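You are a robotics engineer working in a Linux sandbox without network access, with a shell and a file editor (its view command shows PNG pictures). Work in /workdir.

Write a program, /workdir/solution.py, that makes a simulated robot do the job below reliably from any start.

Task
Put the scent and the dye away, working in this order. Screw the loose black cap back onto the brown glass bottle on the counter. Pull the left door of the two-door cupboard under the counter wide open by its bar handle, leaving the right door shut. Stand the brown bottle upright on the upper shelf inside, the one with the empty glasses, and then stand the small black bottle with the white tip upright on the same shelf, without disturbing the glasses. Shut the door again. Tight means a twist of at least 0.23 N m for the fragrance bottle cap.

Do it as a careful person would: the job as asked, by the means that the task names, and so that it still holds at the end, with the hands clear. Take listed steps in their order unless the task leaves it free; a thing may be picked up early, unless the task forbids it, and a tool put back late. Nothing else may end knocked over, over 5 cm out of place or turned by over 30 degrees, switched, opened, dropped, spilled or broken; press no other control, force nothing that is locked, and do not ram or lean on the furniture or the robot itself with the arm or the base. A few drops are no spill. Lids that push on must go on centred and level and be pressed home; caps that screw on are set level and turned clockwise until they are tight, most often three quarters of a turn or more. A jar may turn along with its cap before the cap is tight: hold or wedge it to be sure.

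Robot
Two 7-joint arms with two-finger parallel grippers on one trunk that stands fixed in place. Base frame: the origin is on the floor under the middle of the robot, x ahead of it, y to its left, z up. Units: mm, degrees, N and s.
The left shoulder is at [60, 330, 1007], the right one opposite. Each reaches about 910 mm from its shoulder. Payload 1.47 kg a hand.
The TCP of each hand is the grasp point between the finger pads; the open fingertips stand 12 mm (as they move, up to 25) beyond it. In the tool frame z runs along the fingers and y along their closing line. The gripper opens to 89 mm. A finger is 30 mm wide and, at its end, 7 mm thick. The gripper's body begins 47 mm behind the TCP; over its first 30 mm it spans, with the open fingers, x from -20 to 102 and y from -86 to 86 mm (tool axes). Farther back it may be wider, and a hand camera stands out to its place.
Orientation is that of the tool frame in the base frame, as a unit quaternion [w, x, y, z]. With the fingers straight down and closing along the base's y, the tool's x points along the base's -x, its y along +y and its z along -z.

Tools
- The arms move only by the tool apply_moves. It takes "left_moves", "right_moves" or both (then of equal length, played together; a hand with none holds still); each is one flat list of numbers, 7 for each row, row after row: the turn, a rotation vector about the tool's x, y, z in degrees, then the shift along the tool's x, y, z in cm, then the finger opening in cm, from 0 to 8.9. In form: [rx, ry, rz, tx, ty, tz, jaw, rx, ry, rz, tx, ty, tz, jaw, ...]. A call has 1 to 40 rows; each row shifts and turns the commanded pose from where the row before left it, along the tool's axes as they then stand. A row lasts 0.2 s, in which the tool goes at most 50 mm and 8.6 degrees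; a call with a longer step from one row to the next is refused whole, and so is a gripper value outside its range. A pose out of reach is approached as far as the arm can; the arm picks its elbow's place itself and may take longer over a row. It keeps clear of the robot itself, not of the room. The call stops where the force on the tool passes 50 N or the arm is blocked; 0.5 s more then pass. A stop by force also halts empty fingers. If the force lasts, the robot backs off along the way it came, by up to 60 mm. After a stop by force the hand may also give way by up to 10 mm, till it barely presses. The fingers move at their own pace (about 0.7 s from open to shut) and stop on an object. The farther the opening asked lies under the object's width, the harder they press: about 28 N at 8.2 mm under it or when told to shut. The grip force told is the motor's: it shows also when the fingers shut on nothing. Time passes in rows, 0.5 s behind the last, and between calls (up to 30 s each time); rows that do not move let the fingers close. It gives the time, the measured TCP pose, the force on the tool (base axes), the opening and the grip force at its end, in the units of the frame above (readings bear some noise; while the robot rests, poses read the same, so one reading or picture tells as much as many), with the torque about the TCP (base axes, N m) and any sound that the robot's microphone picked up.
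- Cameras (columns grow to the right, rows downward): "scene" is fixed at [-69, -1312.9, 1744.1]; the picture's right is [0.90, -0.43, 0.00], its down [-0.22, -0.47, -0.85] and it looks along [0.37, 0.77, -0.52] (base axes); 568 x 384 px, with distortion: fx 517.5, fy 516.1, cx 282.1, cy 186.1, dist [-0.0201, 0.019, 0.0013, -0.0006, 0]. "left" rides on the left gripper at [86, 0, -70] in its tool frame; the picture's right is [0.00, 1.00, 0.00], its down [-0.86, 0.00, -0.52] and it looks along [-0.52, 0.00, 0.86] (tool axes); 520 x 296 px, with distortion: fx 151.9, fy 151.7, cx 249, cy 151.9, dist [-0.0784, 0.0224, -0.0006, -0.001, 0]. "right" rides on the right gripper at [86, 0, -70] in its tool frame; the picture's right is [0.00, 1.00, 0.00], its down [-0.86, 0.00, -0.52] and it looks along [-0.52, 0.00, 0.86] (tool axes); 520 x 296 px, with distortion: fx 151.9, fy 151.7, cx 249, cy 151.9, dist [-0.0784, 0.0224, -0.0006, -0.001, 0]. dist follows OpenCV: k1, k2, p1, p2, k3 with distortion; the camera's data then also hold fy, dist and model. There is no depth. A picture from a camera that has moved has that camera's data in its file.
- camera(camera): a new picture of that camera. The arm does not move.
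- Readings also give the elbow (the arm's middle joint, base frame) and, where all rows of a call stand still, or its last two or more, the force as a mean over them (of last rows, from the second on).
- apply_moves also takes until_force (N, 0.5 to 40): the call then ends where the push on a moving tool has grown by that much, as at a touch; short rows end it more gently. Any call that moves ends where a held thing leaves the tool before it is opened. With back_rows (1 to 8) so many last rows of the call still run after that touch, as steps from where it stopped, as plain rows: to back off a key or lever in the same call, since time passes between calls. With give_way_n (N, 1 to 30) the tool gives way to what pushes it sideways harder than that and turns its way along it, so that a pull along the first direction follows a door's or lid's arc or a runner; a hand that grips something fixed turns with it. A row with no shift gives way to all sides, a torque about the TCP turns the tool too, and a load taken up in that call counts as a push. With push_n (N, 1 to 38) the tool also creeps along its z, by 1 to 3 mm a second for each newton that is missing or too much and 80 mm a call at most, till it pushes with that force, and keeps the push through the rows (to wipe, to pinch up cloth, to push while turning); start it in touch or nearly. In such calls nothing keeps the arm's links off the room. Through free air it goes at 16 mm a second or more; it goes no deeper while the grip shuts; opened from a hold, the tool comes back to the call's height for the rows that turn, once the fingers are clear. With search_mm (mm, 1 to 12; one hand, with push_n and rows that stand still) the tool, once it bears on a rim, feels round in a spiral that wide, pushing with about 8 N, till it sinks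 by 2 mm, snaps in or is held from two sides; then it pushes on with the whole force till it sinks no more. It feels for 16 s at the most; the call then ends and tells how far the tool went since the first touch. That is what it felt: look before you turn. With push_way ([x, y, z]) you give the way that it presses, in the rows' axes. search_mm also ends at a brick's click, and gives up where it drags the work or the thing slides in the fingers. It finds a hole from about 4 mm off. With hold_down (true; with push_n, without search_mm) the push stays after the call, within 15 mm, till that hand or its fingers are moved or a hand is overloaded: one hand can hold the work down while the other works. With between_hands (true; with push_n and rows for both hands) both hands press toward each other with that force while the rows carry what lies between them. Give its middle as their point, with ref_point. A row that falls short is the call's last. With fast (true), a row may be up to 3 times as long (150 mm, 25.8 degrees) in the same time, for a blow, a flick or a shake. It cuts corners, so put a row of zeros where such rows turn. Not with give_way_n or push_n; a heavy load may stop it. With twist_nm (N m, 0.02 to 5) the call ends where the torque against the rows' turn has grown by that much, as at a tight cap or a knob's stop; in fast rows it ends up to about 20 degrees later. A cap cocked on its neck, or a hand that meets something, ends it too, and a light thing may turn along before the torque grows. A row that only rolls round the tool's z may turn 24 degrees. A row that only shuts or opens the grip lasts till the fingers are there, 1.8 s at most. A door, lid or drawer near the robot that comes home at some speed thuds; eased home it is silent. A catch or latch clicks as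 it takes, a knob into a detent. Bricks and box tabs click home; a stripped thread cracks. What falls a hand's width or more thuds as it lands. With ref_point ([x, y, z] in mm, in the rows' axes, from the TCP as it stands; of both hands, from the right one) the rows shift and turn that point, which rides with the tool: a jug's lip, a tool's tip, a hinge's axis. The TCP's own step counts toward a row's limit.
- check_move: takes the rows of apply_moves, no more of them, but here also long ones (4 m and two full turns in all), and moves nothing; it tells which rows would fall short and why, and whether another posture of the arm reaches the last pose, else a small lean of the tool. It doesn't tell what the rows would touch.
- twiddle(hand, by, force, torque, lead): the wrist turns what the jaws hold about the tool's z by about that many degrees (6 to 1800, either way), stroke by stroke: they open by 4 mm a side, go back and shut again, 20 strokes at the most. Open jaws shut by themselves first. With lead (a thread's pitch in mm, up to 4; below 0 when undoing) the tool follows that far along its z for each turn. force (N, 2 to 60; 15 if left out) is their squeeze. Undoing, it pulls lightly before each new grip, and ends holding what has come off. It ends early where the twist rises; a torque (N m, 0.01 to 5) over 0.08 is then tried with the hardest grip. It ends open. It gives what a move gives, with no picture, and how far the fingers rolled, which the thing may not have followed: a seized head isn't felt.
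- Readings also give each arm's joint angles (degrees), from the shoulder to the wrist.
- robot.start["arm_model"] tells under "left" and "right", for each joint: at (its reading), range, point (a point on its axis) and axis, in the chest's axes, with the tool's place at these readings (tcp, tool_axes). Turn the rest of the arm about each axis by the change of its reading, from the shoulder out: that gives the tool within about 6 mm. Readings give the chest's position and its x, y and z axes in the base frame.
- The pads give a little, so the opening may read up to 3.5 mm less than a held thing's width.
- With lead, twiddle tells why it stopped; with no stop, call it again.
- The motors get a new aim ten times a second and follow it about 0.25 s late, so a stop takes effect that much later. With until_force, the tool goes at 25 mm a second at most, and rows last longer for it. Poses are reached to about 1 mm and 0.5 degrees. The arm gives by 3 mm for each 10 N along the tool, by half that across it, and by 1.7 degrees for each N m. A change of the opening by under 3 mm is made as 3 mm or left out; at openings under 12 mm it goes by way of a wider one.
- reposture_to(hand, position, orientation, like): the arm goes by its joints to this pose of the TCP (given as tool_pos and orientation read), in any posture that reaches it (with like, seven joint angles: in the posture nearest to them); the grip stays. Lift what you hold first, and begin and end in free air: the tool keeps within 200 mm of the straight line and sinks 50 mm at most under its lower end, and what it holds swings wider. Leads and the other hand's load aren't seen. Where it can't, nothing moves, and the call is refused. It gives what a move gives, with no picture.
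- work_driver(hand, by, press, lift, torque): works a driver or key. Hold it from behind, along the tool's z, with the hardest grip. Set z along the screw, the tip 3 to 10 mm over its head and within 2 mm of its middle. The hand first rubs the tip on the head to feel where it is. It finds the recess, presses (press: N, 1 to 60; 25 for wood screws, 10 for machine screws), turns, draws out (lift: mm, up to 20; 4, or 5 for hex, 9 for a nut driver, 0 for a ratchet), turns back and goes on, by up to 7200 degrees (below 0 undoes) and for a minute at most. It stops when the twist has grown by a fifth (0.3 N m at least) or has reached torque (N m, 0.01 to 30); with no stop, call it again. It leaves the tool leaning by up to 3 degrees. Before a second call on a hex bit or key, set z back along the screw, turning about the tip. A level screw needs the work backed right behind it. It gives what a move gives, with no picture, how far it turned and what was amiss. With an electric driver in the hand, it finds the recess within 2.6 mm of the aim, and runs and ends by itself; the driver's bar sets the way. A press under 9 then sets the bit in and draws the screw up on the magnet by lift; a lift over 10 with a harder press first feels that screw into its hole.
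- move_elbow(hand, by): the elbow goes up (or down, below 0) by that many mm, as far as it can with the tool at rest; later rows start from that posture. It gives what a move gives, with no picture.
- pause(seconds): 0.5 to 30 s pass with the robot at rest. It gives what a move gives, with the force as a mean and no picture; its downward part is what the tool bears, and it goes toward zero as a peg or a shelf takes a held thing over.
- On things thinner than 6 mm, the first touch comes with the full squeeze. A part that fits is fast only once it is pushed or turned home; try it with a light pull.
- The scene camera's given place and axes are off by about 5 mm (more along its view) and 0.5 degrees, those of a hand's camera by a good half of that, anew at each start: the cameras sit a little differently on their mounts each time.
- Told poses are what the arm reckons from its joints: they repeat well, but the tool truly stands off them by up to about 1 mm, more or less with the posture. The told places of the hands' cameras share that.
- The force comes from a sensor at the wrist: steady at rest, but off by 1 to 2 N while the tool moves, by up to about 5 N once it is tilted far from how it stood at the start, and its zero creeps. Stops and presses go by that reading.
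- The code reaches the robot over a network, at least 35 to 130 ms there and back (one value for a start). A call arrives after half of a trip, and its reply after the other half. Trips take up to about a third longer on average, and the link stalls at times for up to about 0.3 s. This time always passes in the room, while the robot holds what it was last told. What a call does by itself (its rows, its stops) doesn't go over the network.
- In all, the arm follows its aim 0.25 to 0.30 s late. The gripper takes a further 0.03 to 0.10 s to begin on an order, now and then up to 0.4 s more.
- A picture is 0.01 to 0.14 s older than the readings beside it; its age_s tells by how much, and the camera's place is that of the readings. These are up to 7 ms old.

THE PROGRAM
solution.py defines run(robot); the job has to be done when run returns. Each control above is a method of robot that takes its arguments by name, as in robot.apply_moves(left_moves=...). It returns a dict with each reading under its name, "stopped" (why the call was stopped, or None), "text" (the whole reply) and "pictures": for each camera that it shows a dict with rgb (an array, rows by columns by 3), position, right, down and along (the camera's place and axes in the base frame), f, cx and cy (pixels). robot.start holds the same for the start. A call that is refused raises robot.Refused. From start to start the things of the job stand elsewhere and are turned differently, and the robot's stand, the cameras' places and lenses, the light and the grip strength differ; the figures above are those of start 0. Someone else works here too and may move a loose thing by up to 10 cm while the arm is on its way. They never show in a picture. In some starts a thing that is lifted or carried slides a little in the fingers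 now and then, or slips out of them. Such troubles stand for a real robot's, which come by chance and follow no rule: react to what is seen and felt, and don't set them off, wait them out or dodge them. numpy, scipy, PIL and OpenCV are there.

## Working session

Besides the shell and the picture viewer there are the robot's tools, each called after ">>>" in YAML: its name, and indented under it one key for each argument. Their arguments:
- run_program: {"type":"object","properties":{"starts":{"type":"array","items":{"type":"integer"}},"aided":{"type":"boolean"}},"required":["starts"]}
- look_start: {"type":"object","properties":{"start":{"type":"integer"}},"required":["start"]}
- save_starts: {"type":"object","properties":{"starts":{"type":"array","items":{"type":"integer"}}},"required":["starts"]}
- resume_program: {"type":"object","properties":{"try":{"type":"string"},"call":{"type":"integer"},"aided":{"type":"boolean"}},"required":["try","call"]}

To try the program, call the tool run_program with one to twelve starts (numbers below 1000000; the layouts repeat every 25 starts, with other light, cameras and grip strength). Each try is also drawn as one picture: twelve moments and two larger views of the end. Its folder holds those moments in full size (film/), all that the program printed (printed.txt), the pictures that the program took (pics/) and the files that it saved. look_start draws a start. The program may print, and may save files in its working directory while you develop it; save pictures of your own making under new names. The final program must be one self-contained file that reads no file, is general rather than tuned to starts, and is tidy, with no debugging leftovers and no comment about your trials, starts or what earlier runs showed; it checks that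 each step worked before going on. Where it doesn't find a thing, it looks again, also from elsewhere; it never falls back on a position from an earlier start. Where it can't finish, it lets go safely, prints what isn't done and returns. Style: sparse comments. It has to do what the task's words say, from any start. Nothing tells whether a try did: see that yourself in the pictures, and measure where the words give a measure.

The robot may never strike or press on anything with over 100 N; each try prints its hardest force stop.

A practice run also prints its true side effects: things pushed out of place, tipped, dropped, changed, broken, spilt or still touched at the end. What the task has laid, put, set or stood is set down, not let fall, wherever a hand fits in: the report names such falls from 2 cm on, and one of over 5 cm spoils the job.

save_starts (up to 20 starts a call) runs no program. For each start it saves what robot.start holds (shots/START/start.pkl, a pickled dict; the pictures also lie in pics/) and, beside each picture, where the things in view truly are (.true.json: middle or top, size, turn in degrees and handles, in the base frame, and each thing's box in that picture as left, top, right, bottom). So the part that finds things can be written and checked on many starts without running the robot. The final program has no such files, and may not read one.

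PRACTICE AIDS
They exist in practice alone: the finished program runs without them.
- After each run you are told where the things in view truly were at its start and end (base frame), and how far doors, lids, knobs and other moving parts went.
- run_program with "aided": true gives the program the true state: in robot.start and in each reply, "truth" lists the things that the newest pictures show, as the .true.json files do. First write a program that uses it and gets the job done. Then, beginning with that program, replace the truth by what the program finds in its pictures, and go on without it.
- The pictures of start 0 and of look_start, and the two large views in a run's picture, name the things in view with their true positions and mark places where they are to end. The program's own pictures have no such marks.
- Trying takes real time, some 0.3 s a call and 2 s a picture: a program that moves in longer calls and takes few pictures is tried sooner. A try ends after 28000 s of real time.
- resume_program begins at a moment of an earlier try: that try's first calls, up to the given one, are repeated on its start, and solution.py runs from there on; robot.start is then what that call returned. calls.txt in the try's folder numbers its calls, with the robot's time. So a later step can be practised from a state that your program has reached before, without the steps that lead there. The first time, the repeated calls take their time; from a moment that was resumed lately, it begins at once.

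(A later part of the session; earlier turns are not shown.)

```bash
cd /workdir; cat dev/src/e_work.py
```

```text
OTHER = {'left': 'right', 'right': 'left'}
JAW = {'bottle': 76., 'dye': 58., 'cap': 48.}
BAR_JAW = 42.
SIDE_PITCHES = (12, 20, 28, 36, 44)
HOVER = TOP + 165
Plan = namedtuple('Plan', 'cost hand tag path joints lead travel')


class NoWay(Trouble):
    """No clear way was found for the arm."""


def raised(pose, by):
    return pose[0] + by * UP, pose[1]


def backed(pose, by):
    return pose[0] - by * pose[1][:, 2], pose[1]


def chain(poses, counts):
    """The poses with so many steps from each to the next."""
    return poses[:1] + [pose for a, b, n in zip(poses, poses[1:], counts) for pose in between(a, b, n)]


def grasp(name, foot, yaw, pitch):
    R = aim(yaw, pitch)
    if name == 'cap':
        return foot + (3.5 + 15 * R[2, 0]) * UP - 24.5 * R[:, 2], R
    return foot + (SIZE[name][1] - 40 if pitch > 60 else .4 * SIZE[name][1]) * UP, R


def way_in(pose):
    """From above down to a grasp on the counter, in six poses."""
    before = backed(pose, 80)
    return chain([raised(before, max(HOVER - before[0][2], 30)), before, pose], (3, 2))


class Workplace:
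    """What is known of the room, and the ways of looking, reaching, taking and setting down in it."""

    def __init__(self, robot):
        self.body = Body(robot)
        self.cupboard, self.door, self.clutter = None, 0., []
        self.things, self.load = {}, dict.fromkeys(HANDS)
        self.loose = ['bottle', 'dye', 'cap']
        self.views = []

    def view(self, camera, pictures=None):
        pictures = pictures or self.body.robot.camera(camera=camera)['pictures']
        balls = []
        for hand in HANDS:
            p, R = self.body.pose(hand)
            space = Space(self.body.arms[hand], self.body.width(hand), [], load=self.load[hand])
            own = np.vstack([space.hand, [(0, y, -64, 24) for y in range(-40, 41, 10)]])
            balls += [space.balls(self.body.joints(hand))[:space.first_palm], np.c_[p + own[:, :3] @ R.T, own[:, 3]]]
        return View(pictures[camera], np.vstack(balls))

    def standing(self):
        held = [load.name for load in self.load.values() if load]
        return [name for name in self.loose if name not in held]

    def survey(self, pictures=None):
        """Find the counter and what stands on it with all cameras, from other places too where need be."""
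        views = [self.view(camera, pictures) for camera in ('scene', *HANDS)]
        for hand, ahead in ((None, 0), ('right', 420), ('left', 420), ('right', 600), ('left', 600)):
            if hand and self.cupboard:
                self.attempt(self.hover, hand, ahead)
            elif hand:
                self.body.rows(hand, [[0, 0, 15 if ahead < 500 else -15, 0, 0, 0]] * 2)
            if hand:
                views += [self.view(hand), self.view('scene')]
            self.cupboard = self.cupboard or find_cupboard(views)
            if self.cupboard:
                things = find_things(views, self.cupboard, self.standing())
                self.things.update(things)
                if len(things) == len(self.standing()):
                    break
        if not self.cupboard:
            raise Trouble('the counter was not found')
        if not self.views:
            self.views, self.clutter = views, find_clutter(views, self.cupboard, things)
        for name in set(self.standing()) - set(things):
            self.things.pop(name, None)

    def where(self, name):
        if name not in self.things:
            raise Trouble(f'the {name} was not found')
        return self.things[name]

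    def look(self, hand, wanted, again=True):
        """Update the things from a hand's camera; tells whether all still stand about where they were thought."""
        view, still = self.view(hand), True
        if view.at[2] > HOVER and not self.door:
            self.views.append(view)
        for name, fits in view.sightings(self.standing(), self.cupboard, self.things).items():
            old = self.things.get(name)
            fits = [foot for fit, foot in fits if fit > CHANCE_FIT[name] + .12 and np.linalg.norm(foot - view.at) < 520
                    and (old is None or np.linalg.norm(foot - old) < 135)
                    and (name == wanted or view.shows(foot + 25 * CIRCLE + SIZE[name][1] * np.arange(2)[:, None, None] * UP))]
            if fits:
                moved = old is None or np.linalg.norm(fits[0] - old) > 16
                if moved or name == wanted:
                    self.things[name] = fits[0]
                still &= not moved
            elif name == wanted and again:
                pose = self.body.pose(hand)
                self.go(hand, [raised(backed(pose, 50), 20)])
                still &= self.look(hand, wanted, False)
                self.go(hand, [pose])
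                break
            elif name == wanted:
                raise Trouble(f'the {name} is not where it was')
        return still

    def space(self, hand, jaw, touch=(), load=None, door=None, roof=False, other=None):
        """The room as this arm meets it; its fingers may touch the things named."""
        blocks = self.cupboard.blocks(self.door if door is None else door) + self.clutter
        for name, foot in self.things.items():
            if not (load and load.name == name):
                margin = 0 if name in touch else 5
                blocks += [block(foot, 0, (0, 0), (foot[2], foot[2] + z), r + margin, name in touch) for r, z in BULK[name]]
        if roof:
            blocks.append(self.cupboard.box(TOP_U, TOP_V, (TOP, TOP + 100)))
        if other is None:
            other = self.balls(OTHER[hand])
        return Space(self.body.arms[hand], jaw, blocks, other, load)

    def balls(self, hand):
        return Space(self.body.arms[hand], self.body.width(hand), [], load=self.load[hand]).balls(self.body.joints(hand))

    def plans(self, hand, candidates, spaces, travel):
        """Ranked plans for candidates of the form (extra cost, tag, tool path)."""
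        if not candidates:
            return []
        extra, tags, paths = zip(*candidates)
        return [Plan(cost, hand, tags[i], paths[i], joints, lead, travel)
                for cost, i, joints, lead in options(spaces, paths, extra, self.body.joints(hand), travel)]

    def approach(self, plans, purpose):
        """Bring the hand to the beginning of the best plan that has a clear way to it."""
        plans = sorted(plans, key=lambda plan: plan.cost)
        for plan in plans[:2] + [plan for plan in plans[2:] if plan.lead][:6] + plans[2:40:10]:
            if plan.lead:
                if not rehearse(plan.travel, self.body.joints(plan.hand), plan.lead):
                    continue
                self.go(plan.hand, thinned([self.body.pose(plan.hand)] + plan.lead), 45)
            if np.abs(self.body.joints(plan.hand) - plan.joints[0]).max() > np.radians(10 if plan.lead else 0):
                way = route(plan.travel, self.body.joints(plan.hand), plan.joints[0])
                if way is None:
                    continue
                if not self.body.follow(plan.hand, way, plan.travel):
                    raise Trouble(f'the {plan.hand} arm took another posture than planned')
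                self.go(plan.hand, plan.path[:1], 45)
            return plan
        raise NoWay(f'no way was found {purpose}')

    def go(self, hand, poses, step=30.):
        if self.body.move(hand, poses, step):
            raise Trouble(f"the {hand} hand was stopped ({self.body.now['stopped']})")

    def attempt(self, action, *arguments):
        try:
            action(*arguments)
            return True
        except Trouble as trouble:
            print(f'Trouble: {trouble}.')
            return False

    def hover(self, hand, ahead):
        """Hold the hand high, so far from its shoulder toward the counter."""
        shoulder, space = self.body.arms[hand].shoulder, self.space(hand, 89, roof=True)
        to = rot_z(bearing(self.cupboard.at(100, -280, 0) - shoulder))[:, 0]
        candidates = [(0, None, [(shoulder + ahead * to + 170 * UP, aim(bearing(to), pitch, roll))])
                      for pitch in (60, 75) for roll in (0, 150, 180, 210)]
        self.body.jaw[hand] = 89.
        self.approach(self.plans(hand, candidates, [space], space), 'to look over the counter')

    def park(self, hand):
        """Put an idle hand out of the other's way."""
        shoulder = self.body.arms[hand].shoulder
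        spot = shoulder + (250, np.sign(shoulder[1]) * 40, 240)
        if np.linalg.norm(self.body.pose(hand)[0] - spot) > 110:
            space = self.space(hand, self.body.jaw[hand], roof=True)
            candidates = [(abs(shift) / 200, None, [(spot + (0, shift, 0), aim(yaw, pitch, roll))]) for shift in (-70, 0, 70)
                          for yaw in (-40, 0, 40) for pitch in (50, 70, 90) for roll in range(0, 360, 90)]
            self.approach(self.plans(hand, candidates, [space], space), f'to park the {hand} hand')

    def grasp_plans(self, hand, name, pitches, extra=lambda yaw, pitch: 0):
        foot = self.where(name)
        toward = bearing(foot - self.body.arms[hand].shoulder)
        candidates = [(extra(toward + turn, pitch), (toward + turn, pitch), way_in(grasp(name, foot, toward + turn, pitch)))
                      for pitch in pitches for turn in (range(-180, 180, 10) if pitch == 90 else range(-80, 81, 10))]
        spaces = [self.space(hand, JAW[name])] * 4 + [self.space(hand, JAW[name], [name])] * 2
        return self.plans(hand, candidates, spaces, self.space(hand, JAW[name], roof=True))

    def close_in(self, name, planner):
        """Go down to a thing by the best of the planner's plans, looking on the way; gives that plan."""
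        for _ in range(4):
            foot, plans = self.where(name), planner()
            for hand in {plan.hand for plan in plans}:
                self.body.jaw[hand] = JAW[name]
            plan = self.approach(plans, f'to the {name}')
            if not self.look(plan.hand, name):
                continue
            if plan.path[5][1][2, 2] > -.8:
                self.go(plan.hand, [(p + self.things[name] - foot, R) for p, R in plan.path[3:4]])
                if not self.look(plan.hand, name):
                    self.go(plan.hand, plan.path[:1])
                    continue
            plan = plan._replace(path=[(p + self.things[name] - foot, R) for p, R in plan.path])
            self.go(plan.hand, plan.path[5:6], 22)
            return plan
        raise Trouble(f'the {name} kept moving')

    def shut_on(self, hand, name):
        width = self.body.grip(hand, 0)
        if not -5 < width - 2 * SIZE[name][0] < 3:
            raise Trouble(f'the {name} was not gripped (opening {width} mm)')

    def lift(self, hand, name, by=30.):
        """Take the gripped thing as the hand's load and raise it."""
        p, R = self.body.pose(hand)
        self.load[hand] = Load(name, R.T @ (self.things.pop(name) - p) * (1, 0, 1), R.T @ UP)
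        self.go(hand, [raised((p, R), by)], 15)
        self.still_held(hand)

    def still_held(self, hand):
        if self.body.width(hand) < 18:
            raise Trouble(f'the {self.load[hand].name} slipped out of the fingers')

    def take(self, name, planner):
        hand = self.close_in(name, planner).hand
        self.shut_on(hand, name)
        self.lift(hand, name)
        return hand

    def setting_plans(self, hand, load, R, spots, turns, shelf=False):
        """Plans to set a load, held upright at R, down at one of the spots (extra cost, foot), turned by one of turns."""
        candidates = []
        for extra, foot in spots:
            for turn in turns:
                down = foot - rot_z(turn) @ R @ load.foot, rot_z(turn) @ R
                if shelf:
                    entry = down[0] + 35 * UP - 230 * rot_z(bearing(down[1][:, 2]))[:, 0], down[1]
                    path = chain([entry, raised(down, 28), down, backed(down, 70), raised(entry, 20)], (5, 1, 2, 4))
                else:
                    path = [raised(down, 28)] + way_in(down)[::-1]
                candidates.append((extra, foot, path))
        loaded, free = self.space(hand, 2 * SIZE[load.name][0], load=load), self.space(hand, JAW[load.name])
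        return self.plans(hand, candidates, [loaded] * (6 if shelf else 1) + [free] * (7 if shelf else 6), loaded)

    def set_down(self, hand, plans):
        """Carry the hand's load to its place, lower it till it stands, let go and draw back."""
        name = self.load[hand].name
        plan = self.approach(plans, f'to set the {name} down')
        down = int(np.argmin([p[2] for p, _ in plan.path]))
        if down > 1:
            self.go(hand, [plan.path[down - 1]], 25)
        self.still_held(hand)
        self.body.move(hand, [raised(plan.path[down], -14)], 4, until_force=4.)
        self.still_held(hand)
        if not self.body.now['stopped']:
            raise Trouble(f'the {name} found no ground')
        sunk = self.body.pose(hand)[0] - plan.path[down][0]
        self.body.grip(hand, JAW[name])
        self.load[hand], self.things[name] = None, plan.tag
        self.go(hand, [(plan.path[down + 2][0] + max(sunk[2], 0) * UP, plan.path[down][1]), plan.path[-1]], 30)

    def spots(self, name, merit):
        """The best free places on the counter as (cost, foot); merit gives the cost of places for the purpose."""
        feet = self.cupboard.at(np.arange(TOP_U[0] + 45, 200, 15.)[:, None], np.arange(-690, 200, 20.), TOP).reshape(-1, 3)
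        cost = merit(feet) + self.crowding(name, feet)
        best = []
        for i in np.argsort(cost):
            if len(best) < 8 and all(np.linalg.norm(feet[i] - foot) > 35 for _, foot in best):
                best.append((cost[i], feet[i]))
        return best

    def crowding(self, name, feet):
        others = [post(foot, *SIZE[other]) for other, foot in self.things.items() if other != name]
        room = distance_to(feet + 5 * UP, others + self.clutter + [self.cupboard.box((588, 600), TOP_V, (0, 2000))])
        return 3 * ramp(room, 135, 60) + 20 * (room < 50) + ramp(self.cupboard.local(feet)[:, 0] - TOP_U[0], 65, 15)

    def reach_of(self, hand, feet):
        return np.linalg.norm((feet - self.body.arms[hand].shoulder)[..., :2], axis=-1)

    def put_on_counter(self, hand, merit):
        load = self.load[hand]
        self.set_down(hand, self.setting_plans(hand, load, self.body.pose(hand)[1], self.spots(load.name, merit),
                                               range(-60, 61, 10)))

    def fetch(self, name, merit):
        """Bring a thing to a better place on the counter, with whichever hand can."""
        spot = self.spots(name, merit)[0][1]
        hands = [hand for hand in HANDS if max(self.reach_of(hand, np.array([spot, self.where(name)]))) < 890]
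        pitches = (90, 76, 62) if name == 'cap' else (*SIDE_PITCHES, 90)

        def fitting(hand):
            far = self.reach_of(hand, spot)
            return lambda yaw, pitch: 5 * (far > 910 - 2.6 * pitch) + (name == 'cap') * (90 - pitch) / 50

        hand = self.take(name, lambda: [plan for hand in hands for plan in self.grasp_plans(hand, name, pitches, fitting(hand))])
        self.put_on_counter(hand, merit)
        return hand
```

```bash
cd /workdir; cat dev/src/f_job.py
```

```text
RIM, SEATED, CAP_GRIP = 100., 90., 115.  # above the bottle's foot: the cap's lower edge on the rim and in the neck; the TCP
TWIST, STROKE, THREAD = .33, 70., 310.


def rolled(pose, by):
    return pose[0], pose[1] @ rot_z(by)


class Job(Workplace):
    """The steps of the task; each raises Trouble where it cannot be sure that it worked."""

    def __init__(self, robot):
        super().__init__(robot)
        self.screwer, self.handles_seen = None, False

    def centring_plans(self, hand, name):
        """Plans to grip a thing from above twice, the second time crosswise."""
        candidates = []
        for yaw in range(0, 360, 15):
            for turn in (-90, 90):
                pose = grasp(name, self.where(name), yaw, 90)
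                last = rolled(pose, turn)
                candidates.append((0, turn, way_in(pose) + chain([pose, last, raised(last, HOVER - pose[0][2])], (6, 2))[1:]))
        spaces = [self.space(hand, JAW[name])] * 4 + [self.space(hand, JAW[name], [name])] * 10
        return self.plans(hand, candidates, spaces, self.space(hand, JAW[name], roof=True))

    def centre(self, hand, name):
        """Push a thing onto the tool's axis with two crosswise grips, which tells its place exactly; ends gripping."""
        plan = self.close_in(name, lambda: self.centring_plans(hand, name))
        self.shut_on(hand, name)
        first = self.body.pose(hand)
        self.body.grip(hand, JAW[name])
        self.roll(hand, plan.tag)
        self.shut_on(hand, name)
        second = self.body.pose(hand)
        across = np.array([first[1][:2, 1], second[1][:2, 1]])
        self.things[name] = np.r_[np.linalg.solve(across, (across * [first[0][:2], second[0][:2]]).sum(1)), TOP]

    def roll(self, hand, by, pace=22., **feel):
        count = int(np.ceil(abs(by) / pace))
        stopped = self.body.rows(hand, [[0, 0, by / count, 0, 0, 0]] * count, **feel)
        if stopped and not feel:
            raise Trouble(f'the {hand} hand was stopped ({stopped})')
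        return stopped

    def let_go_upward(self, hand, jaw, height):
        self.body.grip(hand, jaw)
        p, R = self.body.pose(hand)
        self.go(hand, [(np.r_[p[:2], height], R)])

    def arrange(self):
        """Bring bottle and cap to where the screwing hand can work on them from above."""
        hand = self.screwer
        helper, bottle, cap = OTHER[hand], self.where('bottle'), self.where('cap')

        def for_bottle(feet):
            near, far = self.reach_of(hand, feet), self.reach_of(helper, feet)
            return (6 * ramp(near, 630, 680) + 3 * ramp(near, 480, 380) + 2.5 * ramp(far, 800, 870) + far / 1000
                    + np.linalg.norm(feet - bottle, axis=-1) / 800)

        def for_cap(feet):
            return 6 * ramp(self.reach_of(hand, feet), 640, 710) + np.linalg.norm(feet - cap, axis=-1) / 400

        self.park(helper)
        at_edge = not self.cupboard.bears(bottle, 30)
        if at_edge or for_bottle(bottle) > self.spots('bottle', for_bottle)[0][0] + 1.2 or not self.centring_plans(hand, 'bottle'):
            self.fetch('bottle', for_bottle)
        self.park(helper)
        if not self.centring_plans(hand, 'cap'):
            self.fetch('cap', for_cap)
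        self.park(helper)

    def start_cap(self):
        """Set the cap level on the neck and turn it in as far as the loose bottle stays put."""
        hand = self.screwer = min(HANDS, key=lambda hand: self.reach_of(hand, self.where('cap')))
        self.arrange()
        self.centre(hand, 'bottle')
        self.let_go_upward(hand, JAW['bottle'], HOVER)
        foot = self.things['bottle']
        self.centre(hand, 'cap')
        held = self.body.pose(hand)[1].T @ (self.things['cap'] - self.body.pose(hand)[0])
        self.lift(hand, 'cap', RIM + 30)
        self.things['bottle'] = foot

        def on_neck(R, height):
            return foot + height * UP - R @ held, R

        candidates = [(0, None, [on_neck(aim(yaw, 90), RIM + 30)] + [on_neck(aim(yaw - turn, 90), SEATED)
                                                                     for turn in np.linspace(0, THREAD, 11)])
                      for yaw in range(0, 360, 15)]
        spaces = [self.space(hand, 28, ['bottle'])] * 12
        R = self.approach(self.plans(hand, candidates, spaces, self.space(hand, 28, load=self.load[hand])), 'to the neck').path[0][1]
        if not self.look(hand, 'bottle'):
            raise Trouble('things have been moved')
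        self.things['bottle'] = foot
        self.seat(hand, on_neck(R, 0)[0], R)
        self.roll(hand, THREAD, 14, push_n=9.)
        self.load[hand] = None
        self.loose.remove('cap')
        self.things['bottle'] = np.r_[self.body.pose(hand)[0][:2], TOP]
        self.let_go_upward(hand, JAW['cap'], HOVER + 10)

    def seat(self, hand, base, R):
        """Lower the cap over the neck. Where it lands on the rim, the torque tells on which side the neck is."""
        self.go(hand, [(base + (RIM + 6) * UP, R)], 15)
        self.body.rest()
        idle = self.body.force(hand), self.body.torque(hand)
        places = base[:2] + np.mgrid[-4:4:.1, -4:4:.1].reshape(2, -1).T
        doubt = np.linalg.norm(places - base[:2], axis=1) / .7
        for _ in range(16):
            self.still_held(hand)
            self.body.shift(hand, (base + SEATED * UP - self.body.pose(hand)[0])[2] * UP - 6 * UP, 2.2, until_force=3.)
            height = self.body.pose(hand)[0][2] - base[2]
            if self.body.now['stopped'] and height < SEATED + 2.5:
                return
            if abs(height - RIM) > 4:
                break
            self.body.rows(hand, [[0, 0, 0, 0, 0, 3]] + [[0] * 6] * 4)
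            push, turn = self.body.force(hand)[2] - idle[0][2], self.body.torque(hand) - idle[1]
            if push > 1.5:
                off = self.body.pose(hand)[0][:2] - places
                apart = np.linalg.norm(off, axis=1, keepdims=True)
                side = np.array([turn[1], -turn[0]]) * 100 / push
                doubt += np.minimum(((off / (apart + .1) - side) ** 2).sum(1), 3) + 2 * ramp(apart[:, 0], .55, .25)
                chance = np.exp(doubt.min() - doubt)
                step = chance @ places / chance.sum() - self.body.pose(hand)[0][:2]
                self.body.rows(hand, [[0, 0, 0, 0, 0, -6], [0] * 6, [0, 0, 0, *(np.r_[step, 0] @ R)]])
        self.go(hand, [(base + (RIM + 30) * UP, R)])
        raise Trouble('the cap did not sink onto the neck')

    def holding_plans(self, hand, foot, other, grips):
        """Plans to hold the bottle at foot from the side, under the other hand."""
        candidates = []
        for yaw, pitch, height in grips:
            pose = foot + height * UP, aim(yaw, pitch)
            candidates.append((0, (yaw, pitch, height), chain([raised(backed(pose, 170), 110), backed(pose, 110), pose], (3, 3))))
        spaces = [self.space(hand, JAW['bottle'], ['bottle'], other=other)] * 7
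        return self.plans(hand, candidates, spaces, self.space(hand, JAW['bottle'], roof=True, other=other))

    def meeting(self, foot, load=None):
        """A grip for the helping hand on the bottle at foot, and plans for the screwing hand's strokes beside it."""
        hand, helper = self.screwer, OTHER[self.screwer]
        arm, top = self.body.arms[hand], foot + CAP_GRIP * UP
        bare = Space(arm, 0, [])
        over = arm.solve(self.body.joints(hand), top, self.body.pose(hand)[1], 10)[0]
        toward = bearing(foot - self.body.arms[helper].shoulder)
        grips = [(toward + turn, pitch, height) for turn in range(-70, 71, 10) for pitch in (3, 8, 13, 18) for height in (32, 42)]
        tried = set()
        for hold in self.holding_plans(helper, foot, bare.balls(over)[:bare.first_palm], grips):
            if hold.tag not in tried and len(tried) < 8:
                tried.add(hold.tag)
                other = Space(self.body.arms[helper], JAW['bottle'], []).balls(hold.joints[-1])
                candidates = [(0, None, [(top + 50 * UP * (not load), aim(yaw, 90))] +
                               [(top, aim(yaw - turn, 90)) for turn in np.linspace(0, STROKE, 6)])
                              for yaw in hold.tag[0] + STROKE / 2 + np.arange(-30, 31, 15)]
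                strokes = self.plans(hand, candidates, [self.space(hand, 38, ['bottle'], other=other)] * 7,
                                     self.space(hand, JAW['cap'], load=load))
                if strokes:
                    return hold.tag, strokes
        return None, []

    def tighten_cap(self):
        """Hold the bottle with the other hand and turn the cap tight; out of that hand's reach, bring it nearer."""
        hand, helper = self.screwer, OTHER[self.screwer]
        foot = home = self.where('bottle')
        grip, strokes = self.meeting(foot)
        if grip:
            self.body.jaw[hand] = 38.
            self.go(hand, self.approach(strokes, 'to the cap').path[1:2])
        else:
            self.lift_by_cap(hand)
            shoulder = self.body.arms[helper].shoulder
            for distance in (840, 790, 720, 640):
                foot = np.r_[(shoulder + (home - shoulder) * min(distance / self.reach_of(helper, home), 1))[:2], TOP + 30]
                grip, strokes = self.meeting(foot, self.load[hand])
                if grip:
                    break
            self.approach(strokes, 'to the other hand')
        self.body.jaw[helper] = JAW['bottle']
        hold = self.approach(self.holding_plans(helper, foot, self.balls(hand), [grip]), 'to hold the bottle')
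        self.go(helper, hold.path[3::3], 25)
        self.shut_on(helper, 'bottle')
        try:
            self.turn_tight(hand)
        finally:
            self.body.grip(helper, JAW['bottle'])
            self.go(helper, hold.path[3::-3])
            if self.load[hand]:
                self.put_on_counter(hand, lambda feet: np.linalg.norm(feet - home, axis=-1) / 100)
            else:
                self.let_go_upward(hand, 38, HOVER + 10)

    def lift_by_cap(self, hand):
        top = self.where('bottle') + CAP_GRIP * UP
        candidates = [(0, None, chain([(top + 55 * UP, aim(yaw, 90)), (top, aim(yaw, 90))], (1,))) for yaw in range(0, 360, 15)]
        self.body.jaw[hand] = JAW['cap']
        space = self.space(hand, JAW['cap'], ['bottle'])
        self.go(hand, self.approach(self.plans(hand, candidates, [space] * 2, space), 'to the cap').path[1:])
        self.shut_on(hand, 'cap')
        self.lift(hand, 'bottle')

    def turn_tight(self, hand):
        """Turn by strokes till the cap resists, then by small steps till it bears the twist at rest; ends gripping it."""
        self.body.rest()
        idle, start = self.body.torque(hand)[2], self.body.pose(hand)[1]
        for _ in range(9):
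            self.shut_on(hand, 'cap')
            stopped = self.roll(hand, STROKE - 24, 5, twist_nm=.18)
            if stopped or self.body.torque(hand)[2] - idle > .12:
                for _ in range(8):
                    self.body.rows(hand, [[0, 0, 3, 0, 0, 0]] + [[0] * 6] * 3)
                    if self.body.torque(hand)[2] - idle > TWIST:
                        return
            self.body.grip(hand, 38)
            self.roll(hand, np.degrees(turn_between(self.body.pose(hand)[1], start) @ start[:, 2]))
        self.shut_on(hand, 'cap')
        raise Trouble('the cap does not get tight')

    def bar_pose(self, door, hold):
        z, skew, follow, shut_pitch, open_pitch, roll = hold
        R = aim(self.cupboard.yaw + skew - follow * door, shut_pitch + (open_pitch - shut_pitch) * ramp(door, 5, 45), roll)
        return self.cupboard.at(BAR_U, BAR_V, z, door) - 6 * R[:, 2], R

    def door_plans(self, hand, end):
        """Plans to take the door by its bar from where it stands to the angle end."""
        holds = [(819, 0, 1, first, last, roll) for first in (24, 33, 42) for last in (45, 60, 75, 88) for roll in (0, 180)]
        holds += [(765, skew, follow, first, last, roll) for skew in (-30, -15, 0, 15, 30) for follow in (.3, .6, 1)
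                  for first, last in ((20, 20), (40, 40), (40, 52)) for roll in (0, 180)]
        angles = np.linspace(self.door, end, 10)
        candidates = []
        for hold in holds:
            arc = [self.bar_pose(angle, hold) for angle in angles]
            candidates.append((0, hold, between(backed(arc[0], 165), arc[0], 3) + arc[1:] + between(arc[-1], backed(arc[-1], 110), 2)))
        spaces = [self.space(hand, BAR_JAW, door=angle) for angle in (self.door, self.door, *angles, end, end)]
        return self.plans(hand, candidates, spaces, self.space(hand, BAR_JAW, roof=True))

    def swing(self, goal, enough):
        """Take the door to the goal angle, in several grips where one does not reach."""
        for _ in range(5):
            if abs(self.door - goal) <= enough:
                return
            hands = sorted(HANDS, key=lambda hand: self.reach_of(hand, self.cupboard.at(BAR_U, BAR_V, 0, min(self.door, goal))))
            plans = []
            for share in (1, .93, .75, .55, .35):
                for hand in hands:
                    if not plans:
                        self.park(OTHER[hand])
                        end = self.door + (goal - self.door) * share
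                        plans = self.door_plans(hand, end)
            if plans:
                self.body.jaw[plans[0].hand] = BAR_JAW
            plan = self.approach(plans, 'to the door')
            if self.handles_seen or self.see_handles(plan.hand):
                self.pull(plan.hand, plan.tag, end)
        raise Trouble('the door did not get there')

    def see_handles(self, hand):
        """Place the cupboard exactly by its handles; tells whether they were about where thought."""
        seen = find_handles(self.view(hand), self.cupboard)
        if seen is None:
            raise Trouble('the handles were not seen')
        shift, self.cupboard = np.linalg.norm(seen.hinge - self.cupboard.hinge), seen
        self.handles_seen = shift < 12
        return self.handles_seen

    def door_at(self, hand):
        p, R = self.body.pose(hand)
        return (bearing((BAR_U, BAR_V)) - bearing(self.cupboard.local(p + 6 * R[:, 2])) + 90) % 360 - 90

    def pull(self, hand, hold, end):
        """Grip the bar and take it round the hinge, whose place is mended by the pull felt along the door."""
        self.go(hand, [backed(self.bar_pose(self.door, hold), 110), self.bar_pose(self.door, hold)], 25)
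        rest = self.body.force(hand)
        self.body.grip(hand, 0)
        for angle in np.linspace(self.door, max(end, 4), int(abs(end - self.door) / 15) + 2)[1:]:
            if not 7 < self.body.width(hand) < 17:
                raise Trouble('the bar is not in the fingers')
            outward = self.cupboard.at(BAR_U, BAR_V, 0, self.door) - self.cupboard.hinge
            outward /= np.linalg.norm(outward)
            self.cupboard.hinge += outward * .13 * ((self.body.force(hand) - rest) @ outward)
            try:
                self.go(hand, [self.bar_pose(a, hold) for a in np.linspace(self.door, angle, 6)[1:]])
            finally:
                self.door = self.door_at(hand)
        if end == 0:
            closed = self.body.move(hand, [self.bar_pose(a, hold) for a in (2, 0, -2.5)], 4, until_force=10.)
            self.door = self.door_at(hand)
            if closed and self.door < 1.3:
                self.door = 0.
        self.body.grip(hand, BAR_JAW)
        self.go(hand, [backed(self.body.pose(hand), 110)])

    def open_door(self):
        if not self.handles_seen:
            self.cupboard = find_cupboard(self.views) or self.cupboard
        self.swing(min(self.cupboard.widest(8), 88), 7)

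    def shut_door(self):
        self.swing(0, 0)

    def shelving_plans(self, hand, load, R):
        sides = (-140, -180, -220, -260, -300)
        spots = [(.3 * (load.name == 'bottle') * (2 - abs(i - 2)) + (u < 90) * .2, self.cupboard.at(u, v, SHELF))
                 for i, v in enumerate(sides) for u in (80, 115)]
        return self.setting_plans(hand, load, R, spots, self.cupboard.yaw - bearing(R[:, 2]) + np.arange(-45, 46, 9), True)

    def stow(self, name):
        """Stand a thing on the upper shelf."""
        costs = {}
        for hand in sorted(HANDS, key=lambda hand: self.reach_of(hand, self.cupboard.at(0, -DOOR_WIDTH, 0))):
            if not costs:
                self.park(OTHER[hand])
                for pitch in SIDE_PITCHES:
                    p, R = grasp(name, np.zeros(3), 0, pitch)
                    plans = self.shelving_plans(hand, Load(name, -R.T @ p, R.T @ UP), R)
                    if plans:
                        costs[pitch], shelver = plans[0].cost, hand
        if not costs:
            raise NoWay('no way was found onto the shelf')

        def planner():
            return self.grasp_plans(shelver, name, costs, lambda yaw, pitch: costs[pitch])

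        if not planner():
            self.fetch(name, lambda feet: np.abs(self.reach_of(shelver, feet) - 680) / 60)
            self.park(OTHER[shelver])
        self.take(name, planner)
        self.set_down(shelver, self.shelving_plans(shelver, self.load[shelver], self.body.pose(shelver)[1]))
        self.loose.remove(name)

    def withdraw(self, hand):
        """Open an empty hand and draw it back into free air."""
        if self.body.jaw[hand] < 30:
            self.body.grip(hand, min(self.body.width(hand) + 25, 89))
        space, pose = self.space(hand, self.body.jaw[hand], list(self.things)), self.body.pose(hand)
        if self.space(hand, self.body.jaw[hand], roof=True).gaps(self.body.joints(hand)).min() < 15:
            back, level = backed(pose, 75), pose[1][:, 2] * (1, 1, 0)
            ends = [raised(back, max(HOVER - back[0][2], 20)), (back[0] - 170 * level, back[1]), backed(pose, 120)]
            end = max(ends, key=lambda end: space.hand_gap(*map(np.array, zip(*between(back, end, 6)))).min() + end[0][2] / 20)
            self.go(hand, [back, end], 20)

    def clear_hands(self):
        """Put down what the hands hold and draw them back."""
        for hand in sorted(HANDS, key=lambda hand: self.load[hand] is not None):
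            if self.load[hand] and self.body.width(hand) > 18:
                self.put_on_counter(hand, lambda feet: np.linalg.norm(feet - self.body.pose(hand)[0], axis=-1) / 200
                                    + 6 * ramp(self.reach_of(hand, feet), 650, 720))
            self.load[hand] = None
            self.withdraw(hand)

    def recover(self):
        self.clear_hands()
        self.survey()


def run(robot):
    job = Job(robot)
    steps = [('finding the things', lambda: job.survey(robot.start['pictures'])),
             ('setting the cap on', job.start_cap), ('tightening the cap', job.tighten_cap),
             ('opening the door', job.open_door), ('shelving the brown bottle', lambda: job.stow('bottle')),
             ('shelving the dye', lambda: job.stow('dye')), ('shutting the door', job.shut_door)]
    for number, (_, step) in enumerate(steps):
        for tries_left in (3, 2, 1, 0):
            if job.attempt(step):
                break
            if not tries_left or not job.cupboard:
                if job.cupboard:
                    job.attempt(job.clear_hands)
                print('Not done: ' + ', '.join(name for name, _ in steps[number:]) + '.')
                return
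            job.attempt(job.recover)
    print('Done.')
```

```bash
cd /workdir; cat dev/outl.py; echo ------; cat dev/t7.py; echo ------; cat dev/t9.py; echo -----; cat dev/dbg.py
```

```text
# Outlines of the things from the foot up: height and radius.
SHAPE = {'open': [(0, 22.5), (66, 23.3), (81, 10.8), (100, 10.8), (100.1, 9)],
         'bottle': [(0, 22.5), (66, 23.3), (81, 10.8), (87, 10.8), (87.1, 14), (105, 13.9)],
         'dye': [(0, 13.3), (60.5, 13.8), (63, 11.1), (77.5, 11), (89, 3.7), (96, 2.5)],
         'cap': [(0, 14), (18, 13.9)]}


def outline(shape, feet, ups, eye):
    """Short strokes (both ends) along the rims and sides of a round thing at each pose, and which of them the eye sees."""
    z, r = np.array(SHAPE[shape], np.float32).T
    to = (eye - feet).astype(np.float32)
    high = (to * ups).sum(1, keepdims=True)
    far = np.linalg.norm(to - high * ups, axis=1, keepdims=True) + 1e-3
    first = (to - high * ups) / far
    axes = np.stack([first, np.cross(ups, first), ups], 1).astype(np.float32)
    turn = np.linspace(0, 2 * np.pi, 25)
    lines = [np.stack(np.broadcast_arrays(b * np.cos(turn), b * np.sin(turn), a + 0 * far), -1) for a, b in zip(z, r)]
    for z0, z1, r0, r1 in zip(z, z[1:], r, r[1:]):
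        f = np.linspace(0, 1, int((z1 - z0) / 5) + 1)
        c = np.clip((r0 + (r1 - r0) / (z1 - z0) * (high - z0)) / far, -1, 1)
        c[np.abs(c) == 1] = np.nan
        lines += [np.stack(np.broadcast_arrays((r0 + f * (r1 - r0)) * c, (r0 + f * (r1 - r0)) * side * np.sqrt(1 - c * c), z0 + f * (z1 - z0)), -1)
                  for side in (-1, 1)]
    a, b = (np.concatenate([line[:, part] for line in lines], 1).astype(np.float32) for part in (slice(-1), slice(1, None)))
    seen = np.isfinite(a[..., 0])
    a, b = np.nan_to_num(a), np.nan_to_num(b)
    middle = (a + b) / 2
    way = np.c_[far, 0 * far, high][:, None].astype(np.float32) - middle
    way /= np.linalg.norm(way, axis=2, keepdims=True)
    for step in (2, 6, 15, 30, 55):
        x = middle + step * way
        seen &= np.hypot(x[..., 0], x[..., 1]) > np.interp(x[..., 2], z, r, 0, 0) - .35
    return feet[:, None] + a @ axes, feet[:, None] + b @ axes, seen


def edge_field(view, blur):
    light = np.log(cv2.GaussianBlur(view.rgb, (0, 0), blur) + 25)
    dx, dy = (cv2.Sobel(light, -1, *order) / 8 for order in ((1, 0), (0, 1)))
    field = np.stack([(dx * dx - dy * dy).sum(2), (2 * dx * dy).sum(2)], -1)
    return field / (np.linalg.norm(field, axis=2, keepdims=True) + (.1 / blur) ** 2)


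def outline_fit(view, field, shape, feet, ups):
    a, b, seen = outline(shape, feet, ups, view.at)
    a, b = view.project(a), view.project(b)
    edge = cv2.remap(field, ((a + b) / 2).astype(np.float32), None, cv2.INTER_LINEAR)
    dx, dy = np.moveaxis(b - a, -1, 0)
    length = np.hypot(dx, dy) + 1e-6
    along = ((dy * dy - dx * dx) * edge[..., 0] - 2 * dx * dy * edge[..., 1]) / length
    return (along * seen).sum(1) / (length * seen).sum(1) ** CH / 480 ** (.5 - CH), (along * seen).sum(1) / (length * seen).sum(1)


def best_fit(view, shape, place, low, high, count=2500):
    x = RNG.uniform(low, high, (count, len(low)))
    spread = np.subtract(high, low) / count ** (1 / 3)
    for blur, keep in ((2.2, 60), (1.5, 30), (1., 15), (.7, 10), (.7, 1)):
        feet, ups, doubt = place(x)
        score, share = outline_fit(view, edge_field(view, blur), shape, feet, ups)
        best = np.argsort(doubt - score)[:keep]
        if keep == 1:
            return x[best[0]], score[best[0]], share[best[0]]
        x = np.vstack([x[best], np.repeat(x[best], 10, 0) + RNG.normal(0, .6, (10 * keep, len(low))) * spread])
        spread = spread * .6
------
exec(open('dev/off.py').read()); exec(open('dev/outl.py').read())
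def tool_of(view):
    R=view.axes.T@CAM_AXES; return view.at-R@(86,0,-70),R
def data():
    out=[]
    for i,d in enumerate(pickle.load(open('runs/030_start8/held.pkl','rb'))):
        t=d['truth']['dye bottle']; out.append(('dye',f'030/{i}',View(d['pic'],[]),d['R'].T@(np.array(t['centre'])-d['p']),43.5+t['tilt'],44.5))
    def seq(run,shape,pitch,rows):
        for i,f in enumerate(sorted(glob.glob(f'runs/{run}/pics/*_right.png'))):
            c,t=[r[1:] for r in rows if r[0]<=i][-1]
            if c is not None: out.append((shape,f'{run[:3]}/{i}',runview(f[:-4],46),np.array(c,float),pitch+t,50))
    seq('025_start7','open',28,[(0,(6.2,-1.4,-5.7),0),(3,(2.9,-1.9,-5.9),3),(4,(2.7,-1.3,-6.9),3),(8,(-6.4,-1.5,-5.4),9),(9,(-14.1,-2,-3.6),14),(10,(-18.8,-.9,-3.1),16),(11,(-21,-1.9,-2.9),16),(13,(-24.4,-2.2,-2),17),(14,None,0)])
    seq('026_start8','bottle',44,[(0,(6.5,-.3,-4.6),0),(8,(3.4,.1,-3.3),1),(10,(2,-.6,-1.4),1),(11,(-.2,0,.8),1),(12,(-1.8,-.3,2.1),2),(14,(-4.7,-.5,3.4),4),(15,(-12,-.4,6.5),11),(17,(-14.2,-.1,7.3),15),(18,(-15,-.1,7),15),(20,(-19.3,-.1,9.5),19),(22,(-18.9,-.3,9.5),20),(23,(-24.4,.2,12.4),21)])
    seq('028_start8','bottle',44,[(0,(-16,-.7,18.7),2.5),(2,None,0)])
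    return out
def up_at(a): a=np.radians(a); return np.stack([np.cos(a),0*a,-np.sin(a)],-1)
def draw(view,shape,foot,up,s=4,box=(150,90,350,296)):
    a,b,seen=outline(shape,foot[None],up[None],view.at); a,b=view.project(a[0]),view.project(b[0])
    im=cv2.resize((255*(view.rgb[box[1]:box[3],box[0]:box[2],::-1]/255)**.6).astype(np.uint8),None,fx=s,fy=s,interpolation=cv2.INTER_CUBIC)
    for p,q in zip(a[seen[0]],b[seen[0]]): cv2.line(im,*[tuple(np.round((x-box[:2]+.5)*s).astype(int).tolist()) for x in (p,q)],(0,255,0),1)
    return im
def tile(ims,cols,out='/tmp/m.png'):
    while len(ims)%cols: ims.append(ims[0]*0)
    cv2.imwrite(out,np.vstack([np.hstack(ims[i:i+cols]) for i in range(0,len(ims),cols)]))
if __name__=='__main__':
    D={d[1]:d for d in data()}; ims=[]
    for k in ['030/0','030/5','030/27','025/1','025/9','025/13','026/1','026/15','026/23']:
        shape,_,v,c,a,mid=D[k]; p,R=tool_of(v); u=up_at(a); f=c-mid*u
        F=edge_field(v,.8)
        x=RNG.uniform(-1,1,(3000,4))*(4,4,4,2)
        for r in range(4):
            s=outline_fit(v,F,shape,p+(c+x[:,:3]-mid*up_at(a+x[:,3]))@R.T,up_at(a+x[:,3])@R.T)
            i=np.argsort(-s[0])[:20]; best=x[i[0]]; sc=(s[0][i[0]],s[1][i[0]]); x=np.repeat(x[i],20,0)+RNG.normal(0,.5/(r+1),(400,4))
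        print(k,best,np.round(sc,2).tolist())
        ims.append(draw(v,shape,p+R@(c+best[:3]-mid*up_at(a+best[3])),R@up_at(a+best[3]),3))
    tile(ims,3)
------
__name__='x'; exec(open('dev/t7.py').read())
D=data(); CH,PR=map(float,sys.argv[1:3]); ref=None; E=[]
for shape,k,v,c,a,mid in D:
    p,R=tool_of(v); t0=time.time()
    if k.endswith('/0') and k!='028/0':
        a0=a; u0=up_at(a); f0=c-mid*u0
        bias,s0,sh=best_fit(v,shape,lambda x:(p+(f0+x)@R.T,np.tile(R@u0,(len(x),1)),0),[-6]*3,[6]*3,500)
        print('ref',k,bias,round(s0,1),round(sh,2),round(time.time()-t0,2)); continue
    if k=='025/2' : pass
    def pose(x):
        u=up_at(a0+x[:,3]); pivot=f0-(f0@u0+17)*u0
        return pivot+x[:,1:2]*up_at(np.array(a0+90))+x[:,2:3]*(0,1,0)+(f0@u0+17-x[:,:1])*u,u
    def place(x):
        f,u=pose(x)
        return p+(f+bias)@R.T,u@R.T,(x[:,1]/PR)**2
    x,s,sh=best_fit(v,shape,place,[-4,-2,-.7,-25],[48,2,.7,35],1500)
    f,u=pose(x[None]); e=f[0]+mid*u[0]-c; E.append((np.linalg.norm(e),a0+x[3]-a))
    if np.linalg.norm(e)>5 or abs(a0+x[3]-a)>4: print(k,'x',x,'err',e,'tilt err %.1f'%(a0+x[3]-a),'score %.1f %.2f'%(s,sh),'%.1fs'%(time.time()-t0),'<<<<' if np.linalg.norm(e)>5 or abs(a0+x[3]-a)>4 else '')
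print(CH,PR,np.abs(E).mean(0))
-----


import pickle, time
np.set_printoptions(precision=1, suppress=True, linewidth=220)
def extra_text(r): return [l for l in r['text'].split('\n') if l and not l.startswith(('left_','right_','chest','time_s','right joints','left joints'))]
_call = Body.call
def _logged(self, tool, **k):
    t = time.time()
    self.n = getattr(self, 'n', 0) + 1
    try:
        out = _call(self, tool, **k)
    except Trouble as e:
        print('   #', self.n, tool, 'REFUSED', e); raise
    r = self.now
    h = k.get('hand') or ('left' if 'left_moves' in k else 'right' if 'right_moves' in k else getattr(self, 'lasthand', 'right'))
    self.lasthand = h
    kk = {a: b for a, b in k.items() if a not in ('left_moves', 'right_moves', 'hand', 'position', 'orientation', 'like')}
    n = len(k.get(h + '_moves', [])) // 7
    dev = ' dev %.1f' % np.abs(np.array(k['like']) - r[h + '_joint angles']).max() if 'like' in k else ''
    if VERBOSE: print(f"   #{self.n} t{r['time_s']} {tool[:6]} {h[0]}{n or ''} {kk or ''}{dev} p{r[h+'_tool_pos']} F{r[h+'_force']} T{r[h+'_wrist_torque']} w{r[h+'_gripper_width']}/{r[h+'_grip_force']:.0f}", (r['stopped'] or '')[:70], *[l[:150] for l in extra_text(r) if l != r['stopped']][:3])
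    return out
Body.call = _logged
VERBOSE = True
def truth(b, cam='scene', key='fragr'):
    b.n = getattr(b, 'n', 0) + 1
    r = b.robot.camera(camera=cam)
    print('   truth', [(t['name'][:5] + t['name'][-3:], t['centre'], t.get('yaw'), t.get('tilt')) for t in r.get('truth', []) if key in t['name']])
    return {t['name']: t for t in r.get('truth', [])}
def settle(b, h, pose, n=2):
    for k in range(n):
        if np.linalg.norm(b.pose(h)[0] - pose[0]) > .15: b.move(h, [pose], 20)
def meet(a, c):
    A = np.array([a[1][:2, 1], c[1][:2, 1]])
    return np.linalg.solve(A, [A[0] @ a[0][:2], A[1] @ c[0][:2]])
_look, _approach, _survey, _down, _view = Job.look, Job.approach, Job.survey, Job.set_down, Job.view
def _places(self): return {n: f.round(1)[:2].tolist() for n, f in self.things.items()}
def _look2(self, hand, wanted, again=True):
    try: return _look(self, hand, wanted, again)
    finally: print('   look', self.body.n, wanted, _places(self))
def _survey2(self, pictures=None):
    try: return _survey(self, pictures)
    finally: print('   survey', self.cupboard and (self.cupboard.hinge, round(float(self.cupboard.yaw), 1)), _places(self))
def _approach2(self, plans, purpose):
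    p = _approach(self, plans, purpose)
    print(f'  > {p.hand} {purpose} n{len(plans)} cost {p.cost:.1f} lead {bool(p.lead)} tag {np.round(p.tag) if p.tag is not None else ""} q {np.degrees(p.joints[0]).round()} dev {np.degrees(np.abs(self.body.joints(p.hand) - p.joints[0]).max()):.1f}')
    return p
def _down2(self, hand, plans):
    _down(self, hand, plans)
    if self.body.pose(hand)[0][2] < 800: self.view(hand)
def _view2(self, camera, pictures=None):
    if not pictures: self.body.n = getattr(self.body, 'n', 0) + 1
    return _view(self, camera, pictures)
Job.look, Job.approach, Job.survey, Job.set_down, Job.view = _look2, _approach2, _survey2, _down2, _view2
_run = run
def run(robot):
    import sys, io
    class Tee:
        def __init__(s): s.log = open('log.txt', 'w'); s.out = sys.stdout; s.buf = ''
        def write(s, t):
            s.log.write(t); s.log.flush(); s.buf += t
            while '\n' in s.buf:
                l, s.buf = s.buf.split('\n', 1)
                if not l.startswith('  '): s.out.write(l + '\n')
        def flush(s): s.out.flush()
    sys.stdout = Tee()
    _run(robot)
MODEL = {'left': {'at': [51.9, -19.96, -15.7, 94.14, -5.48, 105.12, -144.34], 'range': [[-175.0, 175.0], [-116.0, 118.0], [-175.0, 175.0], [-3.0, 181.0], [-175.0, 175.0], [-95.0, 178.0], [-175.0, 175.0]], 'point': [[60.0, 330.0, 0.0], [60.0, 330.0, 0.0], [-1.7, 408.7, 275.4], [38.8, 380.1, 292.6], [295.5, 205.0, 456.2], [295.5, 205.0, 456.2], [357.1, 160.7, 359.1]], 'axis': [[0.0, 0.0, -1.0], [0.787, 0.617, 0.0], [0.2107, -0.2687, -0.9399], [0.6007, 0.7941, -0.0924], [-0.7844, 0.5631, -0.26], [0.5832, 0.8123, -0.0002], [0.0009, -0.0004, 1.0]], 'slides': [False, False, False, False, False, False, False], 'tcp': [357.0, 160.7, 209.3], 'tool_axes': [[-1.0, 0.0003, 0.0009],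 [0.0003, 1.0, 0.0004], [-0.0009, 0.0004, -1.0]]}, 'right': {'at': [65.69, -24.05, -24.82, 95.97, -10.21, 105.78, -140.08], 'range': [[-175.0, 175.0], [-116.0, 118.0], [-175.0, 175.0], [-3.0, 181.0], [-175.0, 175.0], [-95.0, 178.0], [-175.0, 175.0]], 'point': [[60.0, -330.0, 0.0], [60.0, -330.0, 0.0], [10.8, -438.8, 267.6], [48.8, -408.2, 287.0], [294.2, -220.5, 453.9], [294.2, -220.5, 453.9], [352.5, -171.6, 356.9]], 'axis': [[0.0, 0.0, 1.0], [-0.9113, 0.4117, 0.0], [-0.1678, -0.3714, 0.9132], [-0.6694, 0.723, 0.171], [0.7373, 0.618, 0.273], [-0.6425, 0.7663, 0.0005], [0.0005, 0.0011, -1.0]], 'slides': [False, False, False, False, False, False, False], 'tcp': [352.6, -171.4, 207.1], 'tool_axes': [[-1.0, -0.001, -0.0005], [-0.001, 1.0, 0.0011], [0.0005, 0.0011, -1.0]]}}
def resumed(robot):
    if 'arm_model' not in robot.start: robot.start['arm_model'] = MODEL
    return Body(robot)
```

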